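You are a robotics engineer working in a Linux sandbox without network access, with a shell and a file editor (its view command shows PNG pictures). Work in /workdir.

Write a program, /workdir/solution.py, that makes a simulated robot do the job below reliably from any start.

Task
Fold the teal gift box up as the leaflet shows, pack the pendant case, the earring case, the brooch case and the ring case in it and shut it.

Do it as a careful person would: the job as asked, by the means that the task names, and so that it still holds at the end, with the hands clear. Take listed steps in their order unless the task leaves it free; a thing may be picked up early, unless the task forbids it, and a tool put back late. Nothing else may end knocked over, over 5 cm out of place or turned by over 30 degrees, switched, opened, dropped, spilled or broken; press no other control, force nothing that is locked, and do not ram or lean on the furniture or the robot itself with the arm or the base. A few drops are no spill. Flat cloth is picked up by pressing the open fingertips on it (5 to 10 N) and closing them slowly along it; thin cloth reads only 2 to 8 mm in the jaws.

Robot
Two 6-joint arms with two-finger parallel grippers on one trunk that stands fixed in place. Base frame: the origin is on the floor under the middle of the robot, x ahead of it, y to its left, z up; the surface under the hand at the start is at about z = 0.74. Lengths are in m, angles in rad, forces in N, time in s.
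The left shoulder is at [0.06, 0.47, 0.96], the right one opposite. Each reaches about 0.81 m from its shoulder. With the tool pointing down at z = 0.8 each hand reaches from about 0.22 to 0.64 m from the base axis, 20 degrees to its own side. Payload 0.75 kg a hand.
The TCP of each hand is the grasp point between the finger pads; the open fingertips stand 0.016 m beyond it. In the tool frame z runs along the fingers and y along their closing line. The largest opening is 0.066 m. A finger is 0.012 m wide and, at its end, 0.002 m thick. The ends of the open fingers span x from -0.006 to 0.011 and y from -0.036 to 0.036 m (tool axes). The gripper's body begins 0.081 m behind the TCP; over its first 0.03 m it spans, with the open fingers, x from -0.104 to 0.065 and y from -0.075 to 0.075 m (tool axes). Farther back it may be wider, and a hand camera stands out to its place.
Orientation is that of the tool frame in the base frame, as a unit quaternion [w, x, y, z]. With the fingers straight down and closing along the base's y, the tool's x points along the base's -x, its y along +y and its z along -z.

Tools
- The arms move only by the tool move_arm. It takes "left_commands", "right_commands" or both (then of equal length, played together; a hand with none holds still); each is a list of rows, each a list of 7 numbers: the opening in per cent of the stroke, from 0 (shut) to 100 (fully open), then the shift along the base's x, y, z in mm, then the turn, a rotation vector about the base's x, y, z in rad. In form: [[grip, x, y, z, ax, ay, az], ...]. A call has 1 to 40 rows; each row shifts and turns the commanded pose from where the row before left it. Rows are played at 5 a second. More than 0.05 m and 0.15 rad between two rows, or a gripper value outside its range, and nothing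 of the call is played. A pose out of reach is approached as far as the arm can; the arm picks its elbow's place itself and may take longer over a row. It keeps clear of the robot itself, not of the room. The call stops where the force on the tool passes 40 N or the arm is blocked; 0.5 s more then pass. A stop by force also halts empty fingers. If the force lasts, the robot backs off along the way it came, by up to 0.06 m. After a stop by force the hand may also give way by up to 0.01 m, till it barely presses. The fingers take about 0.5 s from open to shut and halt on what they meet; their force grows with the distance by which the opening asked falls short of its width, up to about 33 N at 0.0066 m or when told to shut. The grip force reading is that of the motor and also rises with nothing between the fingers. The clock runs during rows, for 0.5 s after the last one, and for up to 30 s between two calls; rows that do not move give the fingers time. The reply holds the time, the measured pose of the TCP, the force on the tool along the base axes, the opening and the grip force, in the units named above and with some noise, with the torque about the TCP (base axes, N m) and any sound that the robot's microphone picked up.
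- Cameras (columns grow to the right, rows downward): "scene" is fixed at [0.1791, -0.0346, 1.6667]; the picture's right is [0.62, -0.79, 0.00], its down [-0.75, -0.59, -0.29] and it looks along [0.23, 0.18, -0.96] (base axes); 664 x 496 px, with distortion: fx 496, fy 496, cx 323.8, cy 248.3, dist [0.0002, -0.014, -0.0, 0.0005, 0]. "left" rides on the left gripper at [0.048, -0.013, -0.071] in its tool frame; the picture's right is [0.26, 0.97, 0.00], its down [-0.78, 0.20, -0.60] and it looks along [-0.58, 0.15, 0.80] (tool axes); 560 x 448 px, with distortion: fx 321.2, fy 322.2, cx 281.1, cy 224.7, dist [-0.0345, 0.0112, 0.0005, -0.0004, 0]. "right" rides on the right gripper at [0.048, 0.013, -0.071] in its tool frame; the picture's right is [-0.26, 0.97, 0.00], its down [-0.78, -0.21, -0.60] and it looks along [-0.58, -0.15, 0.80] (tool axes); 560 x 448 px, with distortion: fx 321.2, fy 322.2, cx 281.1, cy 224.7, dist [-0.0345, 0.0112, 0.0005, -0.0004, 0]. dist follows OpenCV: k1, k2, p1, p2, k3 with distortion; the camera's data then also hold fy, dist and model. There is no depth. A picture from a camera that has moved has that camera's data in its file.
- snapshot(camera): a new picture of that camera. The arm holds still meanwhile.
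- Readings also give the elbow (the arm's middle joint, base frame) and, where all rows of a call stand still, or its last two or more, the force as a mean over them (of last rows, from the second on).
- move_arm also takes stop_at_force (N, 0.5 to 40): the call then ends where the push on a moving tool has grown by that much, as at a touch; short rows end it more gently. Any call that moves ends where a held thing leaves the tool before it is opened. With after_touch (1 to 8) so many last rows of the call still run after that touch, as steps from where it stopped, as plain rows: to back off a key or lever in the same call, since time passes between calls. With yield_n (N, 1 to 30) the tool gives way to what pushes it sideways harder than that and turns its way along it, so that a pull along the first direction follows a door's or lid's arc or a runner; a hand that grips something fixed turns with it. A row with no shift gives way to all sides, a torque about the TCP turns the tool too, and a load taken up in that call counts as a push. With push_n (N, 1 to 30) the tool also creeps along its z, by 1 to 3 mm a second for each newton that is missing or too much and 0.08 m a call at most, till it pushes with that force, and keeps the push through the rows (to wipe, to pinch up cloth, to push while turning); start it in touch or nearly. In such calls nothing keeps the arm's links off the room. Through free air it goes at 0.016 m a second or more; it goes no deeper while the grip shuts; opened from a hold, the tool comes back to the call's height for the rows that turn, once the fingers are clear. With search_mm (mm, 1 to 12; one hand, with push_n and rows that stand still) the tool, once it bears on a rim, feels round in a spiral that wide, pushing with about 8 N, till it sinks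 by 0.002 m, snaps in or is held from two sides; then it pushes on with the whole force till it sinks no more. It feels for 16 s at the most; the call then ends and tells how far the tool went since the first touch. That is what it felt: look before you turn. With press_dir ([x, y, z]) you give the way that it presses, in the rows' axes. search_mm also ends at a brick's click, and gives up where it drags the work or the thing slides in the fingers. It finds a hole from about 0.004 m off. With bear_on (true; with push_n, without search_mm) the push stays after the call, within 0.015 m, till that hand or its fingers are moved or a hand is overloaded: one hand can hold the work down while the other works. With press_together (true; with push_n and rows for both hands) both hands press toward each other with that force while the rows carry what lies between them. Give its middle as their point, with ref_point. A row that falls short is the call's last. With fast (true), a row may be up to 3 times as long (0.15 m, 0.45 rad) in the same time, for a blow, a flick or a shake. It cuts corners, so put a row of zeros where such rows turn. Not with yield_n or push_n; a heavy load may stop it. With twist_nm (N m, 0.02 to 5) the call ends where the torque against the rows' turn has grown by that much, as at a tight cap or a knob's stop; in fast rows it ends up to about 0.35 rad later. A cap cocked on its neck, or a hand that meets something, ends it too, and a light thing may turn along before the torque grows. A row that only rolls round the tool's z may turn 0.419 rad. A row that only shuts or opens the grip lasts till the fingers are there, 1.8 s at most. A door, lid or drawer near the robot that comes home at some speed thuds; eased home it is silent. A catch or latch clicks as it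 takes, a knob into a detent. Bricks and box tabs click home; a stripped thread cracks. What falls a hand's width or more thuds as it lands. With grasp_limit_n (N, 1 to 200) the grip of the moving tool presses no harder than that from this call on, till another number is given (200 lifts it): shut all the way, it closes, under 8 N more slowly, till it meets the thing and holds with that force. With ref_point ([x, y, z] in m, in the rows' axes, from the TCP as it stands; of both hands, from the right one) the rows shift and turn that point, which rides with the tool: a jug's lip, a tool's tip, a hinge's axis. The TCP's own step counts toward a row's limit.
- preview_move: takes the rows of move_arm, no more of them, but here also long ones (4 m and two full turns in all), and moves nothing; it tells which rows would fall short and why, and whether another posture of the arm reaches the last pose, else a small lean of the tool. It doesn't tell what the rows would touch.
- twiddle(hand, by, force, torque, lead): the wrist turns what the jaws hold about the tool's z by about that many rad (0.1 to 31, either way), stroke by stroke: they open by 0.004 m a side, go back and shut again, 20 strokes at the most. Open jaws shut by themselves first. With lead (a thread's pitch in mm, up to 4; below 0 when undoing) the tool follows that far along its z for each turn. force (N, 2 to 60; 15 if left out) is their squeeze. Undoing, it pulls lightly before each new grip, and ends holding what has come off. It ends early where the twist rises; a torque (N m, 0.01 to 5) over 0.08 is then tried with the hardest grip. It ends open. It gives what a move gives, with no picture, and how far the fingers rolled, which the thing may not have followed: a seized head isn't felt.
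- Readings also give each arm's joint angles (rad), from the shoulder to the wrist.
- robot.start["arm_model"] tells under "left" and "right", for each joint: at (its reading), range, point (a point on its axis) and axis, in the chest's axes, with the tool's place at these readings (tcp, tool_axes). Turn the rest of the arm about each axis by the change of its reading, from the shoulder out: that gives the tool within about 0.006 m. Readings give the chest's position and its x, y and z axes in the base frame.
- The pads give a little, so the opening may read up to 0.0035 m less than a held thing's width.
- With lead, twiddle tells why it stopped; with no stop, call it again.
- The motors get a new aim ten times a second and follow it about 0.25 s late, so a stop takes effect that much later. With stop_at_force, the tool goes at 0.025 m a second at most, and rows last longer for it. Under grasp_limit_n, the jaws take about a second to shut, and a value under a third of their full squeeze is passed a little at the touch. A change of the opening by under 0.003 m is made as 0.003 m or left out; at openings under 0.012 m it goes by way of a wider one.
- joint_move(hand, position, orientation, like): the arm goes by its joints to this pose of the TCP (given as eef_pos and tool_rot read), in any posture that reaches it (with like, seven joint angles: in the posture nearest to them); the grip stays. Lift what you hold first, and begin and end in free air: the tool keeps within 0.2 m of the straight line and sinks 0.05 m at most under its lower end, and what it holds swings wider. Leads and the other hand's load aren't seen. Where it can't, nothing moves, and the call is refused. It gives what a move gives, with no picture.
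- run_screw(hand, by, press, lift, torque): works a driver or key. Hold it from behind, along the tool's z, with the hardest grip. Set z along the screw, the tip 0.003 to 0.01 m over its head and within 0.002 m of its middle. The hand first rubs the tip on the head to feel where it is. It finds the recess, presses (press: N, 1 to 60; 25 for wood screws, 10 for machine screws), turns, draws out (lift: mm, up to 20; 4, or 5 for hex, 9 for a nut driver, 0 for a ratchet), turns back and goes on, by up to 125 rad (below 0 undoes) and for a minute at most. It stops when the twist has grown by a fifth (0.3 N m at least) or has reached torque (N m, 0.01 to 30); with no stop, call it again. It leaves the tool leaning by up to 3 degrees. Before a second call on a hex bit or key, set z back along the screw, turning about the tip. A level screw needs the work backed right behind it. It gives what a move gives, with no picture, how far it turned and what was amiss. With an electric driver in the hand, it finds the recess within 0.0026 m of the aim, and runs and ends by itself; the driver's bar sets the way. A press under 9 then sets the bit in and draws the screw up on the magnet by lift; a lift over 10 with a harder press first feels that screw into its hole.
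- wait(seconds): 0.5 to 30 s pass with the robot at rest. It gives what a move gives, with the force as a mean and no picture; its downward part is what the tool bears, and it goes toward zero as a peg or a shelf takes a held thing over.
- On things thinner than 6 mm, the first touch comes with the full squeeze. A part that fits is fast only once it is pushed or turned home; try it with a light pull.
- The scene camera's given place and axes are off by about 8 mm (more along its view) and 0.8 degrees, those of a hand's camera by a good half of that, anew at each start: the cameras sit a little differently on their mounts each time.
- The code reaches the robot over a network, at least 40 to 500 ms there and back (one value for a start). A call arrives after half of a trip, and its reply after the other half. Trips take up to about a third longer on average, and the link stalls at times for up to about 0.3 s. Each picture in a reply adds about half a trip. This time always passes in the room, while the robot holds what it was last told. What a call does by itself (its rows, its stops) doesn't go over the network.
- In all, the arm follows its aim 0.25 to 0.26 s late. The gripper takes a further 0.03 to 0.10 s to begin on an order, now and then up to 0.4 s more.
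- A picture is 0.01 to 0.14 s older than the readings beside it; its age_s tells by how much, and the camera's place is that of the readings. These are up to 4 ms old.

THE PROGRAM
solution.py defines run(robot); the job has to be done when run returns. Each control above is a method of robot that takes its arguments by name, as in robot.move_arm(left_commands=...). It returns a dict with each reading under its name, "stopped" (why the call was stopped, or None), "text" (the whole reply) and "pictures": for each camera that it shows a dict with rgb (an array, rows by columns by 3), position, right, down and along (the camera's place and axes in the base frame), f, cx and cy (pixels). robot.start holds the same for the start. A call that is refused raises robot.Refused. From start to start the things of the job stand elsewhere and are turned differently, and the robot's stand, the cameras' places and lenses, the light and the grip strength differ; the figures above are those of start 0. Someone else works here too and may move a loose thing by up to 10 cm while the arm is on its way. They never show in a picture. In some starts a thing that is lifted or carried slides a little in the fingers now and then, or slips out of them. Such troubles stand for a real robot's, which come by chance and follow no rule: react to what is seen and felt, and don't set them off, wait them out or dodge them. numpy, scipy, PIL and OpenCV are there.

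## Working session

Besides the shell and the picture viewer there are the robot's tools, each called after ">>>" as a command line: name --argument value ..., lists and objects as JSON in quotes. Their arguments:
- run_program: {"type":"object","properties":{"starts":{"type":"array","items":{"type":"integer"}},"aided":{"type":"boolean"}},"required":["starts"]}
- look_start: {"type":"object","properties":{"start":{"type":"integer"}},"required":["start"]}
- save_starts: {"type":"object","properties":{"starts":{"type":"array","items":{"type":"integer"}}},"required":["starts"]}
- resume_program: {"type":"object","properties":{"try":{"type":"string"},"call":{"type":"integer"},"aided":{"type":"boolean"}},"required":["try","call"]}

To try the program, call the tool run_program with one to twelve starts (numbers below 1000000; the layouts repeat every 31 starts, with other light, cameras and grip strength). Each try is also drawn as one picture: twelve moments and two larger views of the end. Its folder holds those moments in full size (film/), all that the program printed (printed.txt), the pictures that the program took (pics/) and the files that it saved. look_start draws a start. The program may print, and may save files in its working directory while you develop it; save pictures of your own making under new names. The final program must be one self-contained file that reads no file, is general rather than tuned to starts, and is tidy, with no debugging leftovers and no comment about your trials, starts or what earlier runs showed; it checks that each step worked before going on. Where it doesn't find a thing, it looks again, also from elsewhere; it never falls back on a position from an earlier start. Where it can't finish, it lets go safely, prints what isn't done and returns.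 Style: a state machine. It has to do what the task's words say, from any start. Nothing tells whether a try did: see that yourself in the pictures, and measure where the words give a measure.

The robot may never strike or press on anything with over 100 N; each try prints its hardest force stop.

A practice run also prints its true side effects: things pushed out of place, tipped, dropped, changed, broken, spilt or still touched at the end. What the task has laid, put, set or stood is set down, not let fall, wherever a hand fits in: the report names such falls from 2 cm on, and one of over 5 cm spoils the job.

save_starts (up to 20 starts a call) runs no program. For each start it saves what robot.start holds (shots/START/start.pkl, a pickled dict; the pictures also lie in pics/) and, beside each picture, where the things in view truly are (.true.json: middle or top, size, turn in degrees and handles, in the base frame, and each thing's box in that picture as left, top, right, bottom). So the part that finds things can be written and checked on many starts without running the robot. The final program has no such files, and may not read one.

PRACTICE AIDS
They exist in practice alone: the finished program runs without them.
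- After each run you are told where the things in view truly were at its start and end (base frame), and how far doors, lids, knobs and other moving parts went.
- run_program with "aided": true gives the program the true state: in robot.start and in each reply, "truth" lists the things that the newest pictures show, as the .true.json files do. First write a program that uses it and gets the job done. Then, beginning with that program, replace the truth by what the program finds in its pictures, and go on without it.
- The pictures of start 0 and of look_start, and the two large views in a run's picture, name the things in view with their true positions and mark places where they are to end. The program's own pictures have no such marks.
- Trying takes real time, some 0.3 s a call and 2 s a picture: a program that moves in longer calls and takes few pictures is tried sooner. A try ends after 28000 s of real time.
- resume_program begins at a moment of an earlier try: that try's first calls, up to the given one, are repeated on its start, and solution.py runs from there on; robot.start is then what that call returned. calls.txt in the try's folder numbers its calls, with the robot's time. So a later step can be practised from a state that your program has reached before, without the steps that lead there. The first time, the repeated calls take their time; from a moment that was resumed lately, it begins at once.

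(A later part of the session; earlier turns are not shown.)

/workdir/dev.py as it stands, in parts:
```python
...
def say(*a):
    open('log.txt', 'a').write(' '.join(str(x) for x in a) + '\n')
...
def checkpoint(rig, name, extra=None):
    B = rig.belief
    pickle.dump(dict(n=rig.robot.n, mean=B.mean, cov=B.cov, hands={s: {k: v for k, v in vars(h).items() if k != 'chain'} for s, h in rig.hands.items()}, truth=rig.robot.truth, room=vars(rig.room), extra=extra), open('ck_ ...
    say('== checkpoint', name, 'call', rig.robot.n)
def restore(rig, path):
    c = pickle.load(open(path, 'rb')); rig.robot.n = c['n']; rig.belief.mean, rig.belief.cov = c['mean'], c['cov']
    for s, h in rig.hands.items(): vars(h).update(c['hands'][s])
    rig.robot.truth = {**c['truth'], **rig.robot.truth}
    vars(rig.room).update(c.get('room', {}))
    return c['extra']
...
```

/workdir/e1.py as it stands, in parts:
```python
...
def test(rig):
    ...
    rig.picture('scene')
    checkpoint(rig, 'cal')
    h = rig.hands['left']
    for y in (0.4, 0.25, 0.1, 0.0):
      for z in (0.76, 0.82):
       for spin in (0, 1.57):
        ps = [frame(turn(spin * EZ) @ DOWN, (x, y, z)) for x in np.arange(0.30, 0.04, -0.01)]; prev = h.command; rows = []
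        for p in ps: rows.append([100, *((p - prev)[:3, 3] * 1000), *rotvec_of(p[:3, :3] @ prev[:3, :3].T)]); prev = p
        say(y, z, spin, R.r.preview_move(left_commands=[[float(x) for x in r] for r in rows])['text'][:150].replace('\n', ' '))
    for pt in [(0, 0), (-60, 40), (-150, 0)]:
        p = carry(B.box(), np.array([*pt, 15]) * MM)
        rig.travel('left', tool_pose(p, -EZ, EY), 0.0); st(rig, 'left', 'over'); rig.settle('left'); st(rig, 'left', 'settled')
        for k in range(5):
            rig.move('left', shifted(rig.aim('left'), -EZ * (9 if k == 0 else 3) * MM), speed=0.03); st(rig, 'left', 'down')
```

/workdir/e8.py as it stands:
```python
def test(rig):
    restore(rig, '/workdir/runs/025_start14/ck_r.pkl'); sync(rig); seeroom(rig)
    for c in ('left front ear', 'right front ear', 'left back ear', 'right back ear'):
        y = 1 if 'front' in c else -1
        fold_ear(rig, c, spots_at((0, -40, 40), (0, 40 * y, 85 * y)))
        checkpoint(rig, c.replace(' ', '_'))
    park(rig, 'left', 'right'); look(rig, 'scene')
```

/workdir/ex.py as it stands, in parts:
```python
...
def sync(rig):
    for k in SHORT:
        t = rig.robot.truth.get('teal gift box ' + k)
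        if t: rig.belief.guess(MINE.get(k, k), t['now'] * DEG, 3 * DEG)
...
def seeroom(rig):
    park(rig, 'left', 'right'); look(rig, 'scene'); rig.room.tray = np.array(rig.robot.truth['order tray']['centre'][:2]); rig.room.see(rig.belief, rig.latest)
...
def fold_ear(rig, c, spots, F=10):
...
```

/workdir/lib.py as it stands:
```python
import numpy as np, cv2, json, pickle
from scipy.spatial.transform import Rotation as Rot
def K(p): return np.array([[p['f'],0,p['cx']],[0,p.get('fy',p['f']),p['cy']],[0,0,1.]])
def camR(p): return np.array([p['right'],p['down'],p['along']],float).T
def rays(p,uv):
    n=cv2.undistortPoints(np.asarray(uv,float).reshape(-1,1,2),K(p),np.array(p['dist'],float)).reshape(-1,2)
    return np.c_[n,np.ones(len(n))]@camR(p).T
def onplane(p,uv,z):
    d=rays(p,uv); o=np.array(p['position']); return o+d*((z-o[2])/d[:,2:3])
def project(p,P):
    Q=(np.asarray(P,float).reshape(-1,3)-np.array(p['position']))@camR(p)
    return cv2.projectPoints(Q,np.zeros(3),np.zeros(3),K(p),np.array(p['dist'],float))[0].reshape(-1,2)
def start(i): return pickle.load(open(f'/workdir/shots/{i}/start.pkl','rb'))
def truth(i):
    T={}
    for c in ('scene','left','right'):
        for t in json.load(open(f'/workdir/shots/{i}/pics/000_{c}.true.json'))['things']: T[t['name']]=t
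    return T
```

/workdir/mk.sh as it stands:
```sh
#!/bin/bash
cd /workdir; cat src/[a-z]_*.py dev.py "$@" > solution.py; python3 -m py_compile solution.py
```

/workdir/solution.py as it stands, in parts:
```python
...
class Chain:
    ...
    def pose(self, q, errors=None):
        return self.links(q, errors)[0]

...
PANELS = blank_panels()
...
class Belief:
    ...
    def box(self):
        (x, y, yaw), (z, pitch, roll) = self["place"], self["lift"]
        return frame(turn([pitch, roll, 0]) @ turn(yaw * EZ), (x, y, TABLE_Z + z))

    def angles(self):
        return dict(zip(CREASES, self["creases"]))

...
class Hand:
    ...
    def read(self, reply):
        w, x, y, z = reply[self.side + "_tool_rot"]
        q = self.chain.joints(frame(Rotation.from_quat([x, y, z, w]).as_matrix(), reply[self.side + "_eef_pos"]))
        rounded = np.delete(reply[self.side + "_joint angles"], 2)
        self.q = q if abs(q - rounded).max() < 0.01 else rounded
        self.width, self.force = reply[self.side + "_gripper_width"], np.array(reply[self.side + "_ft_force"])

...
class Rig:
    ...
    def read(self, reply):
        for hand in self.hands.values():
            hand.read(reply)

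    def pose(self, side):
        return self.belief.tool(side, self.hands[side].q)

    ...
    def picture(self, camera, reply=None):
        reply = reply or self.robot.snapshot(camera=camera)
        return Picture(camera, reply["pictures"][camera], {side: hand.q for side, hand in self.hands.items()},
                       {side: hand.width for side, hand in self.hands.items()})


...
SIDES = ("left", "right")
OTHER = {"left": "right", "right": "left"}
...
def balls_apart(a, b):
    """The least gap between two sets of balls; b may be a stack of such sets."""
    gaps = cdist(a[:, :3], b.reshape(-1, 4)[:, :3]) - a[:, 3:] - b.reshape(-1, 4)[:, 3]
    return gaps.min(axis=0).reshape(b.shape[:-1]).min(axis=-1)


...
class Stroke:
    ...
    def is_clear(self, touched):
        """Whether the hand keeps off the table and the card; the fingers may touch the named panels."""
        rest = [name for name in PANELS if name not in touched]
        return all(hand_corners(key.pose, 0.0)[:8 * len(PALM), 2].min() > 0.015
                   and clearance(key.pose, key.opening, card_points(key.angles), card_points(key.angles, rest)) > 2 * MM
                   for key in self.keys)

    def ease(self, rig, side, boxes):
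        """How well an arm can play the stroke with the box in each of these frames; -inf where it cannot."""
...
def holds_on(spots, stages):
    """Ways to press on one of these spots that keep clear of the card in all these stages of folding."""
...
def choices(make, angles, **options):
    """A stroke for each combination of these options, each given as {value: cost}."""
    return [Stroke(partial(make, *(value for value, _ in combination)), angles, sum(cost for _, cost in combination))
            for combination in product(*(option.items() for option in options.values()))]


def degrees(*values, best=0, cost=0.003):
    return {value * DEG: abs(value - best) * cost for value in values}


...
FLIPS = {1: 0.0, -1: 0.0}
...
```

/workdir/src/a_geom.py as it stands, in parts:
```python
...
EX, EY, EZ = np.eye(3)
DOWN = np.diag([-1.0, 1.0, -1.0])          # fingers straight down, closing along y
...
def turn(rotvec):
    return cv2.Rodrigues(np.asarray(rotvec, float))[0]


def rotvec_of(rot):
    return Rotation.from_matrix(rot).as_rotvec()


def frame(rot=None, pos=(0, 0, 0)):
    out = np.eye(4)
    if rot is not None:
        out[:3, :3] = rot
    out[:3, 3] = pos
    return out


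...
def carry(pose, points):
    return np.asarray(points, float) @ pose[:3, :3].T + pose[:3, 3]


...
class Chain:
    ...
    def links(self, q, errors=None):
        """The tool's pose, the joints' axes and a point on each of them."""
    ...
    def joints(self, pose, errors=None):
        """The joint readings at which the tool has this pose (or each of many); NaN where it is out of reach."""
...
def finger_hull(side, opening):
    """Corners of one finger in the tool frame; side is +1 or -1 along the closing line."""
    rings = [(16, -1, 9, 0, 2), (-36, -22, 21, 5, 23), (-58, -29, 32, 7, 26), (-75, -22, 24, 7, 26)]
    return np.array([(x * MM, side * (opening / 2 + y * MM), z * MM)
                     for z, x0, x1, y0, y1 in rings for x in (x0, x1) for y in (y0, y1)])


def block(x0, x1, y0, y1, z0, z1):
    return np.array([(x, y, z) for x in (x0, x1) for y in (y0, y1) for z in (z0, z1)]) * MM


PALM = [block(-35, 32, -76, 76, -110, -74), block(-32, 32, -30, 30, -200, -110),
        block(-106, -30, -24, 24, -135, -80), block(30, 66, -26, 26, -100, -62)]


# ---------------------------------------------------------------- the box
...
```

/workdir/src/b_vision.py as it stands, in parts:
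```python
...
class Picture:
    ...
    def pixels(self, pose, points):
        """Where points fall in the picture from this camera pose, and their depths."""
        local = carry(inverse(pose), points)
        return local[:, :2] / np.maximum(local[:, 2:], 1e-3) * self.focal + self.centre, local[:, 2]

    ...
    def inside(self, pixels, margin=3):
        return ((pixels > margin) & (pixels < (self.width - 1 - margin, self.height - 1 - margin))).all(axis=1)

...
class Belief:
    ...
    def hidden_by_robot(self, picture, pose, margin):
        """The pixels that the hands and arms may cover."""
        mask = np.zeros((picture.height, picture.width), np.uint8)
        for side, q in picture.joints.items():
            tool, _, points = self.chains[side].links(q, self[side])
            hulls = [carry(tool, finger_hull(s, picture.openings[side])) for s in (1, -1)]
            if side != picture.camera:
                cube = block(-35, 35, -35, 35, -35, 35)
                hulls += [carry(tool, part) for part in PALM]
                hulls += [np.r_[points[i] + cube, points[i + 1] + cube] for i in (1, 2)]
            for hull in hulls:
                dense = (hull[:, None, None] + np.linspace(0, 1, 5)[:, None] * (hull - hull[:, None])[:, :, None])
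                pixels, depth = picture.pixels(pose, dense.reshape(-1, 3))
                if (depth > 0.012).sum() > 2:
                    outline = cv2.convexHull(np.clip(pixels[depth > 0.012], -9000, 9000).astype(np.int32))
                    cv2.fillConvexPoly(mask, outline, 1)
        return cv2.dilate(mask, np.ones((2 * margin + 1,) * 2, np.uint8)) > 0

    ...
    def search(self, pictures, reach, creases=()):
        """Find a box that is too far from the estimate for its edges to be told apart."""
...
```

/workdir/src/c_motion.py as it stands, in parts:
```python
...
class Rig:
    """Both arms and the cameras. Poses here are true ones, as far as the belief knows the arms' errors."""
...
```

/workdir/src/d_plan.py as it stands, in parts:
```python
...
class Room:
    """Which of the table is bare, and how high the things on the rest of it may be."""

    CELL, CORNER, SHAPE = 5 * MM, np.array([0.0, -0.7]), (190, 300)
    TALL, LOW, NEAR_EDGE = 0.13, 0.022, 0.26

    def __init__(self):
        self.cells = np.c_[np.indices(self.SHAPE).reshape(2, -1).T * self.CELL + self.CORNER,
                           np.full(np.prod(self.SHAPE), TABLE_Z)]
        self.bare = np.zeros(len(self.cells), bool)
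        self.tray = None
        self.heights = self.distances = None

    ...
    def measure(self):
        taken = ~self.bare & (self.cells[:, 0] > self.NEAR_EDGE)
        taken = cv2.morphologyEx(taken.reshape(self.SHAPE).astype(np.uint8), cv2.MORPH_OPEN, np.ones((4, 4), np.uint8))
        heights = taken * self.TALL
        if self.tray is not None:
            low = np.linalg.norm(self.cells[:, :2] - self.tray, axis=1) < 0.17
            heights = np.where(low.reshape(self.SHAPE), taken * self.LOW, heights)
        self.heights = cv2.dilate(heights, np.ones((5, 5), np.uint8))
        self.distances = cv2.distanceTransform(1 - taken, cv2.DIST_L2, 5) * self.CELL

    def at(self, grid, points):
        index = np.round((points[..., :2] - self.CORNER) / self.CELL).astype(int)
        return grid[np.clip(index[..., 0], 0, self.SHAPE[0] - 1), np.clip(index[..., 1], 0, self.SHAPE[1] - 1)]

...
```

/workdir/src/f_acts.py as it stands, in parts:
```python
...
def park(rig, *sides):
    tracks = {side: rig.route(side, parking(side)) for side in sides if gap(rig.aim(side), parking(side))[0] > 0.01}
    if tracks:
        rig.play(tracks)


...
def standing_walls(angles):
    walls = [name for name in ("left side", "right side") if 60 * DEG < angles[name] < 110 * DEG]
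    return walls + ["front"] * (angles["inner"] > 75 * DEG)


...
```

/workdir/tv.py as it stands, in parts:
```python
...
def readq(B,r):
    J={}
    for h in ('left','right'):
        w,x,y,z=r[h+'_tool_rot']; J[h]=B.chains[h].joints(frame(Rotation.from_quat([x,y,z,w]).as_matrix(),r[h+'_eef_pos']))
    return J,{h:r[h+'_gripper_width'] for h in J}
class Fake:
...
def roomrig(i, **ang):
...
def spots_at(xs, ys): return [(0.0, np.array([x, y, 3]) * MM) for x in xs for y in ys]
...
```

```bash
cd /workdir; sed -i 's/return walls + \["front"\] \* (angles\["inner"\] > 75 \* DEG)/return walls + ["front"] if angles["inner"] > 75 * DEG else walls/' src/f_acts.py
cat > dry.py <<'EOF'
# dry run of solution.py: the arms follow perfectly, pictures teach nothing
import sys, os, lib, numpy as np, pickle
i = int(sys.argv[1]) if len(sys.argv) > 1 else 14
S = lib.start(i); TR = lib.truth(i)
G = {}; exec(compile(open('/workdir/solution.py').read(), 'solution.py', 'exec'), G)
os.makedirs('/tmp/dry', exist_ok=True); os.chdir('/tmp/dry'); open('log.txt', 'w')
RIG = []
class Robot:
    Refused = RuntimeError; start = S; rows = 0
    def reply(s, **k):
        r = dict(S); r.update(stopped=None, text='', clock=0)
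        if not RIG: return r
        for side, h in RIG[-1].hands.items():
            q = h.goal if h.goal is not None else h.q; P = h.chain.pose(q); x, y, z, w = G['Rotation'].from_matrix(P[:3, :3]).as_quat()
            r[side + '_eef_pos'] = P[:3, 3]; r[side + '_tool_rot'] = [w, x, y, z]; r[side + '_joint angles'] = np.insert(q, 2, 0); r[side + '_gripper_width'] = max(h.opening, 0.003)
        return r
    def move_arm(s, **k):
        for c in ('left_commands', 'right_commands'):
            for row in k.get(c, []):
                if np.linalg.norm(row[1:4]) > 50 or np.linalg.norm(row[4:]) > 0.15 or not np.isfinite(row).all(): raise RuntimeError('row too long %s' % row)
        s.rows += max(len(k.get(c, [])) for c in ('left_commands', 'right_commands')); return s.reply()
    def __getattr__(s, n): return lambda **k: s.reply()
init = G['Rig'].__init__
def init2(s, r): init(s, r); RIG.append(s)
G['Rig'].__init__ = init2
def look(rig, camera, *a, **k): rig.latest = rig.picture(camera); return {'floor': (100, 100)}
G['_look'] = look; G['overlay'] = lambda *a, **k: None
r = Robot(); G['run'](r); print(open('log.txt').read()[-int(sys.argv[2]) if len(sys.argv) > 2 else -1500:]); print('rows', r.rows)
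EOF
./mk.sh ex.py e8.py; python3 dry.py 14 | cut -c1-150
cat > t9.py <<'EOF'
exec(open('tv.py').read())
rig=roomrig(14,left_side=82,right_side=77); B=rig.belief
for c in ('left front ear','right front ear'):
    A=B.angles(); y=1 if 'front' in c else -1
    S=[s for s in choices(partial(ear_keys, c), A, lean=degrees(-10, 5, 20, best=5), pitch=degrees(0, -15, 15, -30, 30), flip=FLIPS) if s.is_clear([c, PANELS[c].parent])]
    H=holds_on(spots_at((0,-40,40),(0,40*y,85*y)),[k.angles for k in S[0].keys]); print(len(S),len(H))
    for side in SIDES:
        e=np.array([s.ease(rig,side,B.box()[None])[0] for s in S]); h=np.array([s.ease(rig,OTHER[side],B.box()[None])[0] for s in H])
        print(c,side,np.sort(e)[::-1][:5],np.sort(h)[::-1][:5],np.isfinite(h).sum())
        for i in np.argsort(-e)[:3]:
            ap=balls_apart(S[i].balls,np.array([x.balls for x in H])); print('   ',S[i].make.args[1:],np.sort(ap[np.isfinite(h)])[::-1][:3])
EOF
python3 t9.py
```

```text
box 411 94 y-136.4 Ls 82~5 Rs 77~4 LF 80~8 RF 80~8 LB 80~8 RB -10~3 | box 380 113 742 y-56 t0? Ls 82? Rs 77? LF -12? RF -10? LB -12? RB -10?
   ! 177 move_arm  ['']
177 to 50 r tip [101.5  88.4  23.6] miss [-0. -0.  0.] F [-0.1 -0.6 -0.5] w 46.0 g 0.1 | box 380 113 742 y-56 t0? Ls 82? Rs 77? LF -12? RF -10? LB -12
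   ! 178 move_arm  ['']
178 to 125 r tip [90.5 53.3 26.1] miss [ 0. -0.  0.] F [-0.1 -0.6 -0.5] w 46.0 g 0.1 | box 380 113 742 y-56 t0? Ls 82? Rs 77? LF -12? RF -10? LB -12? 
   ! 179 move_arm  ['']
179 to 125 r tip [77.2 43.8 25.8] miss [0. 0. 0.] F [-0.1 -0.6 -0.5] w 32.0 g 0.1 | box 380 113 742 y-56 t0? Ls 82? Rs 77? LF -12? RF -10? LB -12? RB 
   ! 180 move_arm  ['']
   ! 181 move_arm  ['']
181 pinch r tip [89.  44.1 24.1] miss [-0.  0.  0.] F [-0.1 -0.6 -0.5] w 3.0 g 0.1 | box 380 113 742 y-56 t0? Ls 82? Rs 77? LF -12? RF -10? LB -12? RB
   ! 183 move_arm  ['']
183 back r tip [95.3 83.4 25. ] miss [-0. -0.  0.] F [-0.1 -0.6 -0.5] w 46.0 g 0.1 | box 380 113 742 y-56 t0? Ls 82? Rs 77? LF -12? RF -10? LB -12? RB
   ! 184 move_arm  ['']
185  look r 100/100 box 411 94 y-136.4 Ls 82~5 Rs 77~5 LF 80~8 RF 80~8 LB 80~8 RB 80~8 | box 380 113 742 y-56 t0? Ls 82? Rs 77? LF -12? RF -10? LB -12
   ! 186 move_arm  ['']
== checkpoint right_back_ear call 186
   ! 187 move_arm  ['']
188  look s 100/100 box 411 94 y-136.4 Ls 82~5 Rs 77~5 LF 80~8 RF 80~8 LB 80~8 RB 80~8 | box 380 113 742 y-56 t0? Ls 82? Rs 77? LF -12? RF -10? LB -12

rows 726
30 368
left front ear left [-inf -inf -inf -inf -inf] [0.11 0.11 0.11 0.09 0.08] 16
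    (-0.17453292519943295, 0.0, 1) [0.04 0.04 0.03]
    (-0.17453292519943295, 0.0, -1) [0.04 0.04 0.03]
    (-0.17453292519943295, -0.2617993877991494, 1) [0.04 0.03 0.03]
left front ear right [-inf -inf -inf -inf -inf] [0.4 0.4 0.4 0.4 0.4] 289
    (-0.17453292519943295, 0.0, 1) [0.1  0.1  0.09]
    (-0.17453292519943295, 0.0, -1) [0.09 0.08 0.07]
    (-0.17453292519943295, -0.2617993877991494, 1) [0.08 0.07 0.07]
30 359
right front ear left [ 0.06 -0.04  -inf  -inf  -inf] [0.02 0.02 0.02 0.01 0.  ] 6
    (0.3490658503988659, -0.2617993877991494, 1) [-0.05 -0.06 -0.06]
    (0.3490658503988659, -0.5235987755982988, -1) [-0.05 -0.05 -0.06]
    (-0.17453292519943295, 0.0, 1) [-0.01 -0.03 -0.04]
right front ear right [0.17 -inf -inf -inf -inf] [0.4 0.4 0.4 0.4 0.4] 278
    (-0.17453292519943295, 0.0, 1) [0.12 0.11 0.11]
    (-0.17453292519943295, 0.0, -1) [0.13 0.11 0.11]
    (-0.17453292519943295, -0.2617993877991494, 1) [0.1  0.09 0.09]
```

View /workdir/runs/027_start14/o076.png

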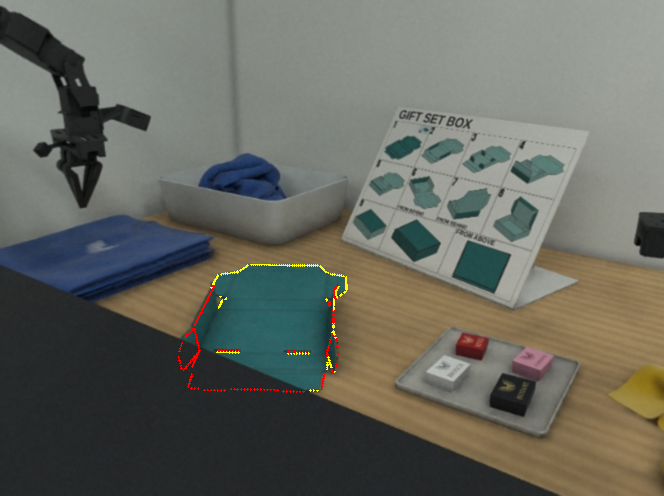

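```bash
cd /workdir; cat > t11.py <<'EOF'
exec(open('tv.py').read())
import lib
rows=[]; ims=[]
for i in range(31):
    rig=Rig(Fake(i)); p=rig.picture('scene',rig.robot.start)
    v=p.rgb.max(2); sat=v-p.rgb.min(2)
    # walk a ray fan: for world y in a range, find the border between grey platform and the rest along x at z=0.9
    found=[]
    for y in np.arange(-0.3,0.4,0.02):
        P=np.c_[np.arange(0.05,0.3,0.001),np.full(250,y),np.full(250,0.9)]
        px,d=p.pixels(p.given,P); ok=p.inside(px)
        if ok.sum()<200: continue
        s=p.at(sat,px)/p.at(v,px); k=np.flatnonzero((s>0.3)&ok)
        if len(k) and k[0]>5: found.append(P[k[0],0])
    if len(found)>5:
        x=np.percentile(found,50); c=p.given[:3,3]; rows.append((x,(x-c[0])/(c[2]-0.9),i)); 
rows=np.array(rows); print(np.round(rows[np.argsort(rows[:,1])],3))
EOF
python3 t11.py | tr -d '\n'
```

```text
[[ 0.24 -0.43 30.  ] [ 0.26 -0.27 11.  ] [ 0.2  -0.11 20.  ] [ 0.19 -0.03 26.  ] [ 0.18 -0.    0.  ] [ 0.18  0.03 27.  ] [ 0.17  0.1  23.  ] [ 0.17  0.1  15.  ] [ 0.16  0.11  4.  ] [ 0.17  0.14 16.  ] [ 0.16  0.15 13.  ] [ 0.21  0.15 21.  ] [ 0.16  0.23  6.  ] [ 0.16  0.24 19.  ] [ 0.2   0.26 12.  ] [ 0.15  0.26 24.  ] [ 0.18  0.34 29.  ] [ 0.24  0.34  8.  ] [ 0.17  0.55  1.  ] [ 0.14  0.64 25.  ] [ 0.11  0.8  10.  ] [ 0.11  0.86 17.  ] [ 0.13  0.87 18.  ] [ 0.11  0.91  9.  ] [ 0.13  1.02  2.  ] [ 0.12  1.05  3.  ] [ 0.1   1.13  7.  ] [ 0.08  1.18 14.  ] [ 0.07  1.48 22.  ]]
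```

```bash
cd /workdir; grep -l preview *.py runs/*/solution.py | head; for f in $(grep -l preview runs/*/solution.py); do d=$(dirname $f); echo $d; grep -n -B6 -A10 preview $f | cut -c1-200 | tail -40; (cat $d/log.txt 2>/dev/null || cat $d/printed.txt) | cut -c1-220 | head -30; done | head -120
```

```text
e1.py
e2.py
runs/006_start0/solution.py
runs/010_start0/solution.py
runs/011_start0/solution.py
runs/006_start0
58-    q=Rot.from_matrix(R).as_quat(); return [float(q[3]),float(q[0]),float(q[1]),float(q[2])]
59-def run(robot):
60-    A=Arms(robot)
61-    def jm(h,p,R,like=None):
62-        r=robot.joint_move(hand=h,position=list(map(float,p)),orientation=R2q(R)); A.cmd[h]=[np.array(p,float),R]; A.last=r
63-        q=np.delete(r[h+'_joint angles'],2); A.say('jm',r['clock'],(ik(h,p,R)-q)*1000,(np.array(r[h+'_eef_pos'])-p)*1000); return r
64:    A.say(robot.preview_move(left_commands=[[100,0,0,0,0,0,0]]))
65-    r=jm('left',[0.40,0.2,0.9],ori(0,0)); A.say(r['text'])
66:    A.say(robot.preview_move(left_commands=[[100,10,0,0,0,0,0],[100,500,0,0,0,0,0]]))
67-    for g in (100,60,30,0):
68-        A.go('left',g=g,still=3); A.snap('left')
69-    A.go('left',g=100)
70-    jm('left',[0.40,0.1,0.9],ori(0,0))
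71-    jm('right',[0.43,-0.06,0.91],ori(90,50))
72-    A.snap('right')
73-    A.go('left',R=ori(-45,0),still=2); A.snap('right')
74-    A.go('left',R=ori(-90,0),still=2); A.snap('right')
75-    A.go('left',g=0,still=3); A.snap('right')
76-    jm('right',[0.3,-0.3,1.0],ori(0,0))
{'stopped': None, 'text': 'every row is in reach', 'every row is in reach': '', 'truth': [{'name': 'teal gift box', 'centre': [0.368, 0.236, 0.741], 'size': [0.173, 0.133, 0.003], 'yaw': -91.0, 'tilt': 0, 'foot_top_z': [
jm 1.4 [  3.1438   2.3261 -18.1451  -0.      -1.5884   1.1438] [-3.9  4.8 -3.9]
clock: 1.4
left_eef_pos: [0.3961, 0.2048, 0.8961]
left_tool_rot: [-0.006, -0.002, 1.0, 0.006]
left_ft_force: [-4.6, 3.1, 0.2]
left_ft_torque: [0.12, 0.09, -0.02]
left_gripper_width: 0.066
left_gripper_force: 0.0
left_joint angles: [0.668, 0.351, 0.0, 1.651, 0.0, 1.157, 0.67]
left_elbow: [0.185, 0.3721, 1.2209]
right_eef_pos: [0.3366, -0.1105, 0.994]
right_tool_rot: [-0.003, 0.0, 1.0, -0.004]
right_ft_force: [2.4, 3.5, 1.6]
right_ft_torque: [-0.1, 0.08, 0.0]
right_gripper_width: 0.066
right_gripper_force: 0.1
right_joint angles: [0.915, 0.344, 0.0, 1.323, 0.0, 1.485, 0.915]
right_elbow: [0.156, -0.345, 1.222]
chest position: [0.0001, -0.0001, 0.96]
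chest axes: [[1.0, 0.0, 0.0], [0.0, 1.0, 0.0], [0.0, 0.0, 1.0]]
{'stopped': None, 'text': 'left hand would fall short: row 2 (row 2: the arm is stretched; short by 0.324 m and 0.0 rad; no clear posture reaches the last pose from here)', 'left hand would fall short': 'row 2 (row 2: th
l cmd [400. 200. 900.] err [-3.4  4.1 -4.5] F [-4.6, 3.5, 0.4] w 0.066  
l cmd [400. 200. 900.] err [-3.1  3.1 -4.5] F [-2.9, 1.9, 0.6] w 0.0399  
l cmd [400. 200. 900.] err [-2.8  2.7 -4.8] F [-3.6, 2.4, 0.9] w 0.0201  
l cmd [400. 200. 900.] err [-2.8  2.  -4.7] F [-3.4, 2.0, -0.3] w 0.0  
l cmd [400. 200. 900.] err [-2.4  2.4 -4.8] F [-2.5, 2.3, 0.9] w 0.066  
jm 13.4 [  3.6266  -0.5869 -22.4672  -2.       7.6468   5.6266] [-2.1  4.6 -6.6]
jm 16.3 [-2.0126 -5.7611  6.2034 11.2843 -6.2987 -2.6535] [-1.3  1.1 -1.8]
l cmd [400. 100. 900.] err [-1.3  3.1 -6.6] F [-4.7, 3.6, -0.8] w 0.066  
runs/010_start0
814-      for q4 in (1.5, 1.7, 1.85, 2.0, 2.15):
815-        for sg in (1, -1):
816-            qs = [base + (0, 0, 0, 0, (q4 - 1.3) * t, 0) for t in np.linspace(0, 1, 5)[1:]] + [base + (0, 0, 0, 0, q4 - 1.3, sg * a) for a in np.arange(0.15, 3.01, 0.15)]
817-            prev = h.command; rows = []
818-            for q in qs:
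819-                p = h.chain.pose(q); rows.append([100, *((p - prev)[:3, 3] * 1000), *rotvec_of(p[:3, :3] @ prev[:3, :3].T)]); prev = p
820:            r = R.r.preview_move(**{side + '_commands': [[float(x) for x in r] for r in rows]})
821-            say(side, q4, sg, r['text'][:330])
left 1.5 1 every row is in reach
left 1.5 -1 every row is in reach
left 1.7 1 every row is in reach
left 1.7 -1 every row is in reach
left 1.85 1 every row is in reach
left 1.85 -1 every row is in reach
left 2.0 1 every row is in reach
left 2.0 -1 every row is in reach
left 2.15 1 every row is in reach
left 2.15 -1 every row is in reach
right 1.5 1 every row is in reach
right 1.5 -1 every row is in reach
right 1.7 1 every row is in reach
right 1.7 -1 every row is in reach
right 1.85 1 every row is in reach
right 1.85 -1 every row is in reach
right 2.0 1 every row is in reach
right 2.0 -1 every row is in reach
right 2.15 1 every row is in reach
right 2.15 -1 every row is in reach
runs/011_start0
840-    h = rig.hands['left']
841-    for y in (0.4, 0.25, 0.1, 0.0):
842-      for z in (0.76, 0.82):
843-       for spin in (0, 1.57):
844-        ps = [frame(turn(spin * EZ) @ DOWN, (x, y, z)) for x in np.arange(0.30, 0.04, -0.01)]; prev = h.command; rows = []
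845-        for p in ps: rows.append([100, *((p - prev)[:3, 3] * 1000), *rotvec_of(p[:3, :3] @ prev[:3, :3].T)]); prev = p
846:        say(y, z, spin, R.r.preview_move(left_commands=[[float(x) for x in r] for r in rows])['text'][:150].replace('\n', ' '))
847-    for pt in [(0, 0), (-60, 40), (-150, 0)]:
848-        p = carry(B.box(), np.array([*pt, 15]) * MM)
849-        rig.travel('left', tool_pose(p, -EZ, EY), 0.0); st(rig, 'left', 'over'); rig.settle('left'); st(rig, 'left', 'settled')
850-        for k in range(5):
851-            rig.move('left', shifted(rig.aim('left'), -EZ * (9 if k == 0 else 3) * MM), speed=0.03); st(rig, 'left', 'down')
[np.float64(1.0), np.float64(1.0)] ['182/183', '304/317', '58/58']
  1 anchor l tip [-10.1  11.1 217.5] miss [-0.5 -0.4  0.1] F [-0.8 -1.8 -1.6] w 66.0 g 0.0 | box 368 236 741 y-91 t0
  2 anchor r tip [339.3 -29.3 239.8] miss [-0.   0.  -0.1] F [-0.   0.4 -1.3] w 66.0 g 0.1 | box 368 236 741 y-91 t0
left 0.3 0 0 [299.7 234.3 944.8] room 0.36
  3 view l tip [ -6.  -84.9 194.1] miss [1.  1.1 0.1] F [-6.  -5.  -0.8] w 66.0 g 0.0 | box 368 236 741 y-91 t0
  6 settled l tip [ -8.6 -86.4 194.8] miss [-1.6 -0.4  0.8] F [-3.3 -4.9 -1. ] w 66.0 g 0.0 | box 368 236 741 y-91 t0
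180/186 place [374.8 234.3 -90.8] [3.6 4.4 0.6]
left 0.26 0.5 1.5 [303.  218.1 902.6] room 0.70
  8 view l tip [ 29.3 -76.7 151.6] miss [-0.4 -1.4 -1. ] F [1.6 0.9 1.9] w 66.0 g 0.0 | box 368 236 741 y-91 t0
 11 settled l tip [ 30.  -75.1 153.1] miss [0.2 0.2 0.4] F [ 0.6 -0.6 -3.8] w 66.0 g 0.1 | box 368 236 741 y-91 t0
187/190 place [374.8 234.8 -90.8] [3.6 4.1 0.6]
left 0.26 0.5 -1.5 [312.2 344.  865.3] room 0.52
 13 view l tip [-115.7  -53.1  116.7] miss [0.1 0.1 1.3] F [-0.6 -0.   1.8] w 66.0 g 0.1 | box 368 236 741 y-91 t0
 16 settled l tip [-114.2  -52.6  116.2] miss [1.6 0.5 0.8] F [ 0.3  0.2 -3.8] w 66.0 g 0.1 | box 368 236 741 y-91 t0
217/231 place [376.2 234.2 -90.8] [3.5 4.  0.6]
left 0.2 0.3 2.6 [391.6 227.1 858.2] room 0.39
 19 view l tip [ 22.2  21.5 110.7] miss [ 2.3 -0.9 -0.3] F [0.3 1.7 2.4] w 66.0 g 0.0 | box 368 236 741 y-91 t0
 22 settled l tip [ 19.   22.1 110.1] miss [-0.9 -0.3 -0.9] F [ 1.6  3.9 -2.9] w 66.0 g 0.0 | box 368 236 741 y-91 t0
129/137 place [375.2 235.6 -90.8] [3.4 4.  0.6]
left 0.2 0.9 0 [269.4 275.7 774.8] room -0.01
right 0.33 0.9 0 [238.4  48.5 832.7] room 0.59
 25 view r tip [ 187.3 -132.5   79.1] miss [-1.   1.3  2.9] F [-3.   0.6  1.4] w 66.0 g 0.0 | box 368 236 741 y-91 t0
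 28 settled r tip [ 190.1 -135.5   74.5] miss [ 1.7 -1.7 -1.7] F [-5.1  1.3 -2.7] w 66.0 g 0.1 | box 368 236 741 y-91 t0
201/226 place [376.1 237.2 -90.6] [2.8 3.2 0.4]
right 0.3 1.1 0.8 [298.5  30.8 766.2] room 0.42
right 0.3 1.1 -0.8 [230.3  93.4 823.6] room 0.39
 30 view r tip [ 139.8 -147.8   67.8] miss [ 3.2  2.3 -3.2] F [-1.1  0.3  1.4] w 66.0 g 0.0 | box 368 236 741 y-91 t0
 33 settled r tip [ 136.7 -152.6   70.9] miss [ 0.1 -2.5 -0.1] F [ 6.4 -3.1  1.3] w 66.0 g 0.0 | box 368 236 741 y-91 t0
```

```bash
cd /workdir; python3 - <<'EOF'
s=open('src/b_vision.py').read()
a=s.index('        """The pixels that the hands and arms may cover."""'); b=s.index("        return cv2.dilate(mask, np.ones((2 * margin")
s=s[:a]+'''        """The pixels that the hands, the arms and the platform may cover."""
        mask, hulls = np.zeros((picture.height, picture.width), np.uint8), [PLATFORM]
        for side, q in picture.joints.items():
            tool, _, points = self.chains[side].links(q, self[side])
            hulls += [carry(tool, finger_hull(s, picture.openings[side])) for s in (1, -1)]
            if side != picture.camera:
                cube = block(-35, 35, -35, 35, -35, 35)
                hulls += [carry(tool, part) for part in PALM]
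                hulls += [np.r_[points[i] + cube, points[i + 1] + cube] for i in (1, 2)]
        for hull in hulls:
            dense = hull[:, None, None] + np.linspace(0, 1, 9)[:, None] * (hull - hull[:, None])[:, :, None]
            pixels, depth = picture.pixels(pose, dense.reshape(-1, 3))
            pixels = pixels[(depth > 0.012) & (abs(pixels) < 9000).all(axis=1)]
            if len(pixels) > 2:
                cv2.fillConvexPoly(mask, cv2.convexHull(pixels.astype(np.int32)), 1)
'''+s[b:]
open('src/b_vision.py','w').write(s)
s=open('src/a_geom.py').read()
s=s.replace('''block(30, 66, -26, 26, -100, -62)]
''','''block(30, 66, -26, 26, -100, -62)]
PLATFORM = block(-100, 182, -600, 600, 700, 824)
''')
open('src/a_geom.py','w').write(s)
s=open('src/d_plan.py').read()
s=s.replace("TALL, LOW, NEAR_EDGE = 0.13, 0.022, 0.26","TALL, BESIDE, LOW = 0.13, 0.05, 0.022\n    NEAR_EDGE, FAR = 0.27, 0.6")
s=s.replace("heights = taken * self.TALL","heights = taken * np.where(self.cells[:, 0] > self.FAR, self.TALL, self.BESIDE).reshape(self.SHAPE)")
open('src/d_plan.py','w').write(s)
s=open('dry.py').read()
s=s.replace("text=''","text='clock'")
open('dry.py','w').write(s)
EOF
cat > e9.py <<'EOF'
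def probe(rig):
    import re
    h = rig.hands['left']
    for name, rot in (('up0', DOWN), ('up90', turn(1.57 * EZ) @ DOWN), ('in25', turn(-0.44 * EY) @ turn(1.57 * EZ) @ DOWN), ('out25', turn(0.44 * EY) @ turn(1.57 * EZ) @ DOWN)):
      o = []
      for z in (0.755, 0.775, 0.795, 0.82, 0.85, 0.88):
        ps = [frame(rot, (x, 0.15, z)) for x in np.arange(0.37, 0.0, -0.01)]; prev = h.command; rows = []
        for p in ps: rows.append([100, *((p - prev)[:3, 3] * 1000), *rotvec_of(p[:3, :3] @ prev[:3, :3].T)]); prev = p
        t = rig.robot.r.preview_move(left_commands=[[float(x) for x in r] for r in rows])['text']
        m = re.search(r'rows? (\d+)', t); o.append((z, m and round(0.38 - 0.01 * int(m.group(1)), 2)))
      say(name, o, t[:120])
def test(rig):
    restore(rig, '/workdir/runs/025_start14/ck_r.pkl'); sync(rig); seeroom(rig)
    for c in ('left front ear', 'right front ear', 'left back ear', 'right back ear'):
        y = 1 if 'front' in c else -1
        fold_ear(rig, c, spots_at((0, -40, 40), (0, 40 * y, 85 * y)))
        checkpoint(rig, c.replace(' ', '_'))
    park(rig, 'left', 'right'); look(rig, 'scene'); probe(rig)
EOF
./mk.sh ex.py e9.py; python3 dry.py 14 100000 | grep -E "plan|Error|File|rows" | cut -c1-150
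```

```text
plan 7.3s ('left', [np.float64(0.087), np.float64(0.0), np.int64(-1)], array([45.9,  0. , 17.9]), 4, array([350.5,  49.4, -86.4]))
plan 7.3s ('right', [np.float64(0.087), np.float64(0.0), np.int64(1)], array([-40.,  36.,  19.]), 2, array([ 380.5,   79.4, -106.4]))
plan 0.4s ('left', [np.float64(-0.175), np.float64(0.0), np.int64(-1)], array([38.6,  0. , 21.3]), 0, [])
plan 7.1s ('right', [np.float64(0.087), np.float64(0.0), np.int64(1)], array([-40., -36.,  19.]), 2, array([ 365.5,   94.4, -126.4]))
rows 538
```

>>> resume_program --try "025_start14" --call 74 --aided true

```text
start 14: the program ran to its end; ended at 467 s after 138 calls; force stops 0; side effects: order tray was pushed out of place; set box inner is still touched; set box right back ear is still touched; picture: runs/028_start14/film.png
truly, at the start (base frame, m): teal gift box middle [0.374, 0.113, 0.741], turned -55.0 degrees; pendant case middle [0.412, -0.235, 0.752], turned 6.0 degrees; teal gift box inside top [0.376, 0.114, 0.743], turned -55.0 degrees; earring case middle [0.494, -0.232, 0.752], turned -4.0 degrees; brooch case middle [0.409, -0.155, 0.752], turned -1.0 degrees; ring case middle [0.491, -0.152, 0.752], turned 10.0 degrees; order tray middle [0.451, -0.193, 0.744], turned 2.0 degrees; polishing cloth middle [0.458, -0.447, 0.756], its own corners [[0.374, -0.413, 0.741], [0.354, -0.495, 0.742], [0.524, -0.445, 0.741], [0.495, -0.322, 0.741]], 32% lying open; teal gift box front wall middle [0.303, 0.063, 0.741], turned to -0.0 degrees (shut 90.0, open 0.0); teal gift box wall top middle [0.284, 0.05, 0.741], turned to -0.0 degrees (shut 90.0, open 0.0); teal gift box inner wall middle [0.265, 0.037, 0.741], turned to 0.0 degrees (shut 90.0,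 open 0.0); teal gift box left front ear middle [0.241, 0.15, 0.741], turned to -0.0 degrees (shut 90.0, open 0.0); teal gift box left side middle [0.313, 0.2, 0.741], turned to 0.0 degrees (shut 90.0, open 0.0); teal gift box right front ear middle [0.363, -0.025, 0.741], turned to -0.0 degrees (shut 90.0, open 0.0); teal gift box right side middle [0.435, 0.026, 0.741], turned to 0.0 degrees (shut 90.0, open 0.0); teal gift box back wall middle [0.445, 0.163, 0.741], turned to -0.0 degrees (shut 90.0, open 0.0)
truly, at the end (base frame, m): teal gift box middle [0.329, -0.327, 0.827], turned -145.0 degrees; pendant case middle [0.297, -0.363, 0.752], turned -19.0 degrees; teal gift box inside top [0.33, -0.327, 0.829], turned -145.0 degrees; earring case middle [0.372, -0.395, 0.752], turned -29.0 degrees; teal gift box right back ear middle [0.309, -0.397, 0.895], turned to 84.7 degrees (shut 90.0, open 0.0); teal gift box back wall middle [0.381, -0.385, 0.865], turned to -2.1 degrees (shut 90.0, open 0.0); teal gift box right lid wing middle [0.354, -0.497, 0.922], turned to 0.2 degrees (shut 90.0, open 0.0); teal gift box right side middle [0.254, -0.369, 0.865], turned to 72.9 degrees (shut 90.0, open 0.0); teal gift box lid middle [0.43, -0.441, 0.898], turned to -0.8 degrees (shut 90.0, open 0.0); teal gift box left back ear middle [0.449, -0.325, 0.861], turned to 1.4 degrees (shut 90.0, open 0.0); teal gift box lid flap middle [0.476, -0.494, 0.929], turned to 0.7 degrees (shut 90.0, open 0.0); teal gift box right front ear middle [0.201, -0.311, 0.825], turned to -0.5 degrees (shut 90.0, open 0.0); order tray middle [0.349, -0.343, 0.744], turned -23.0 degrees; teal gift box left lid wing middle [0.509, -0.389, 0.876], turned to 0.2 degrees (shut 90.0, open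 0.0); teal gift box left side middle [0.398, -0.267, 0.823], turned to 81.2 degrees (shut 90.0, open 0.0); teal gift box front wall middle [0.277, -0.269, 0.788], turned to 0.3 degrees (shut 90.0, open 0.0)
truly, parts that move: teal gift box front wall turns from 90 (shut) to 0 (open) degrees: -0 at the start, -0.6 to 2.5 on the way, 0.3 at the end; teal gift box wall top turns from 90 (shut) to 0 (open) degrees: -0 at the start, -0.2 to 9.3 on the way, 2.8 at the end; teal gift box inner wall turns from 90 (shut) to 0 (open) degrees: 0 at the start, 0 to 2.7 on the way, 2.7 at the end; teal gift box left front ear turns from 90 (shut) to 0 (open) degrees: -0 at the start, -12.1 to 9.1 on the way, -0.4 at the end; teal gift box left side turns from 90 (shut) to 0 (open) degrees: 0 at the start, 0 to 135.2 on the way, 81.2 at the end; teal gift box right front ear turns from 90 (shut) to 0 (open) degrees: -0 at the start, -10.4 to 14.8 on the way, -0.5 at the end; teal gift box right side turns from 90 (shut) to 0 (open) degrees: 0 at the start, 0 to 114.5 on the way, 72.9 at the end; teal gift box back wall turns from 90 (shut) to 0 (open) degrees: -0 at the start, -7.2 to 0.4 on the way, -2.1 at the end
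```

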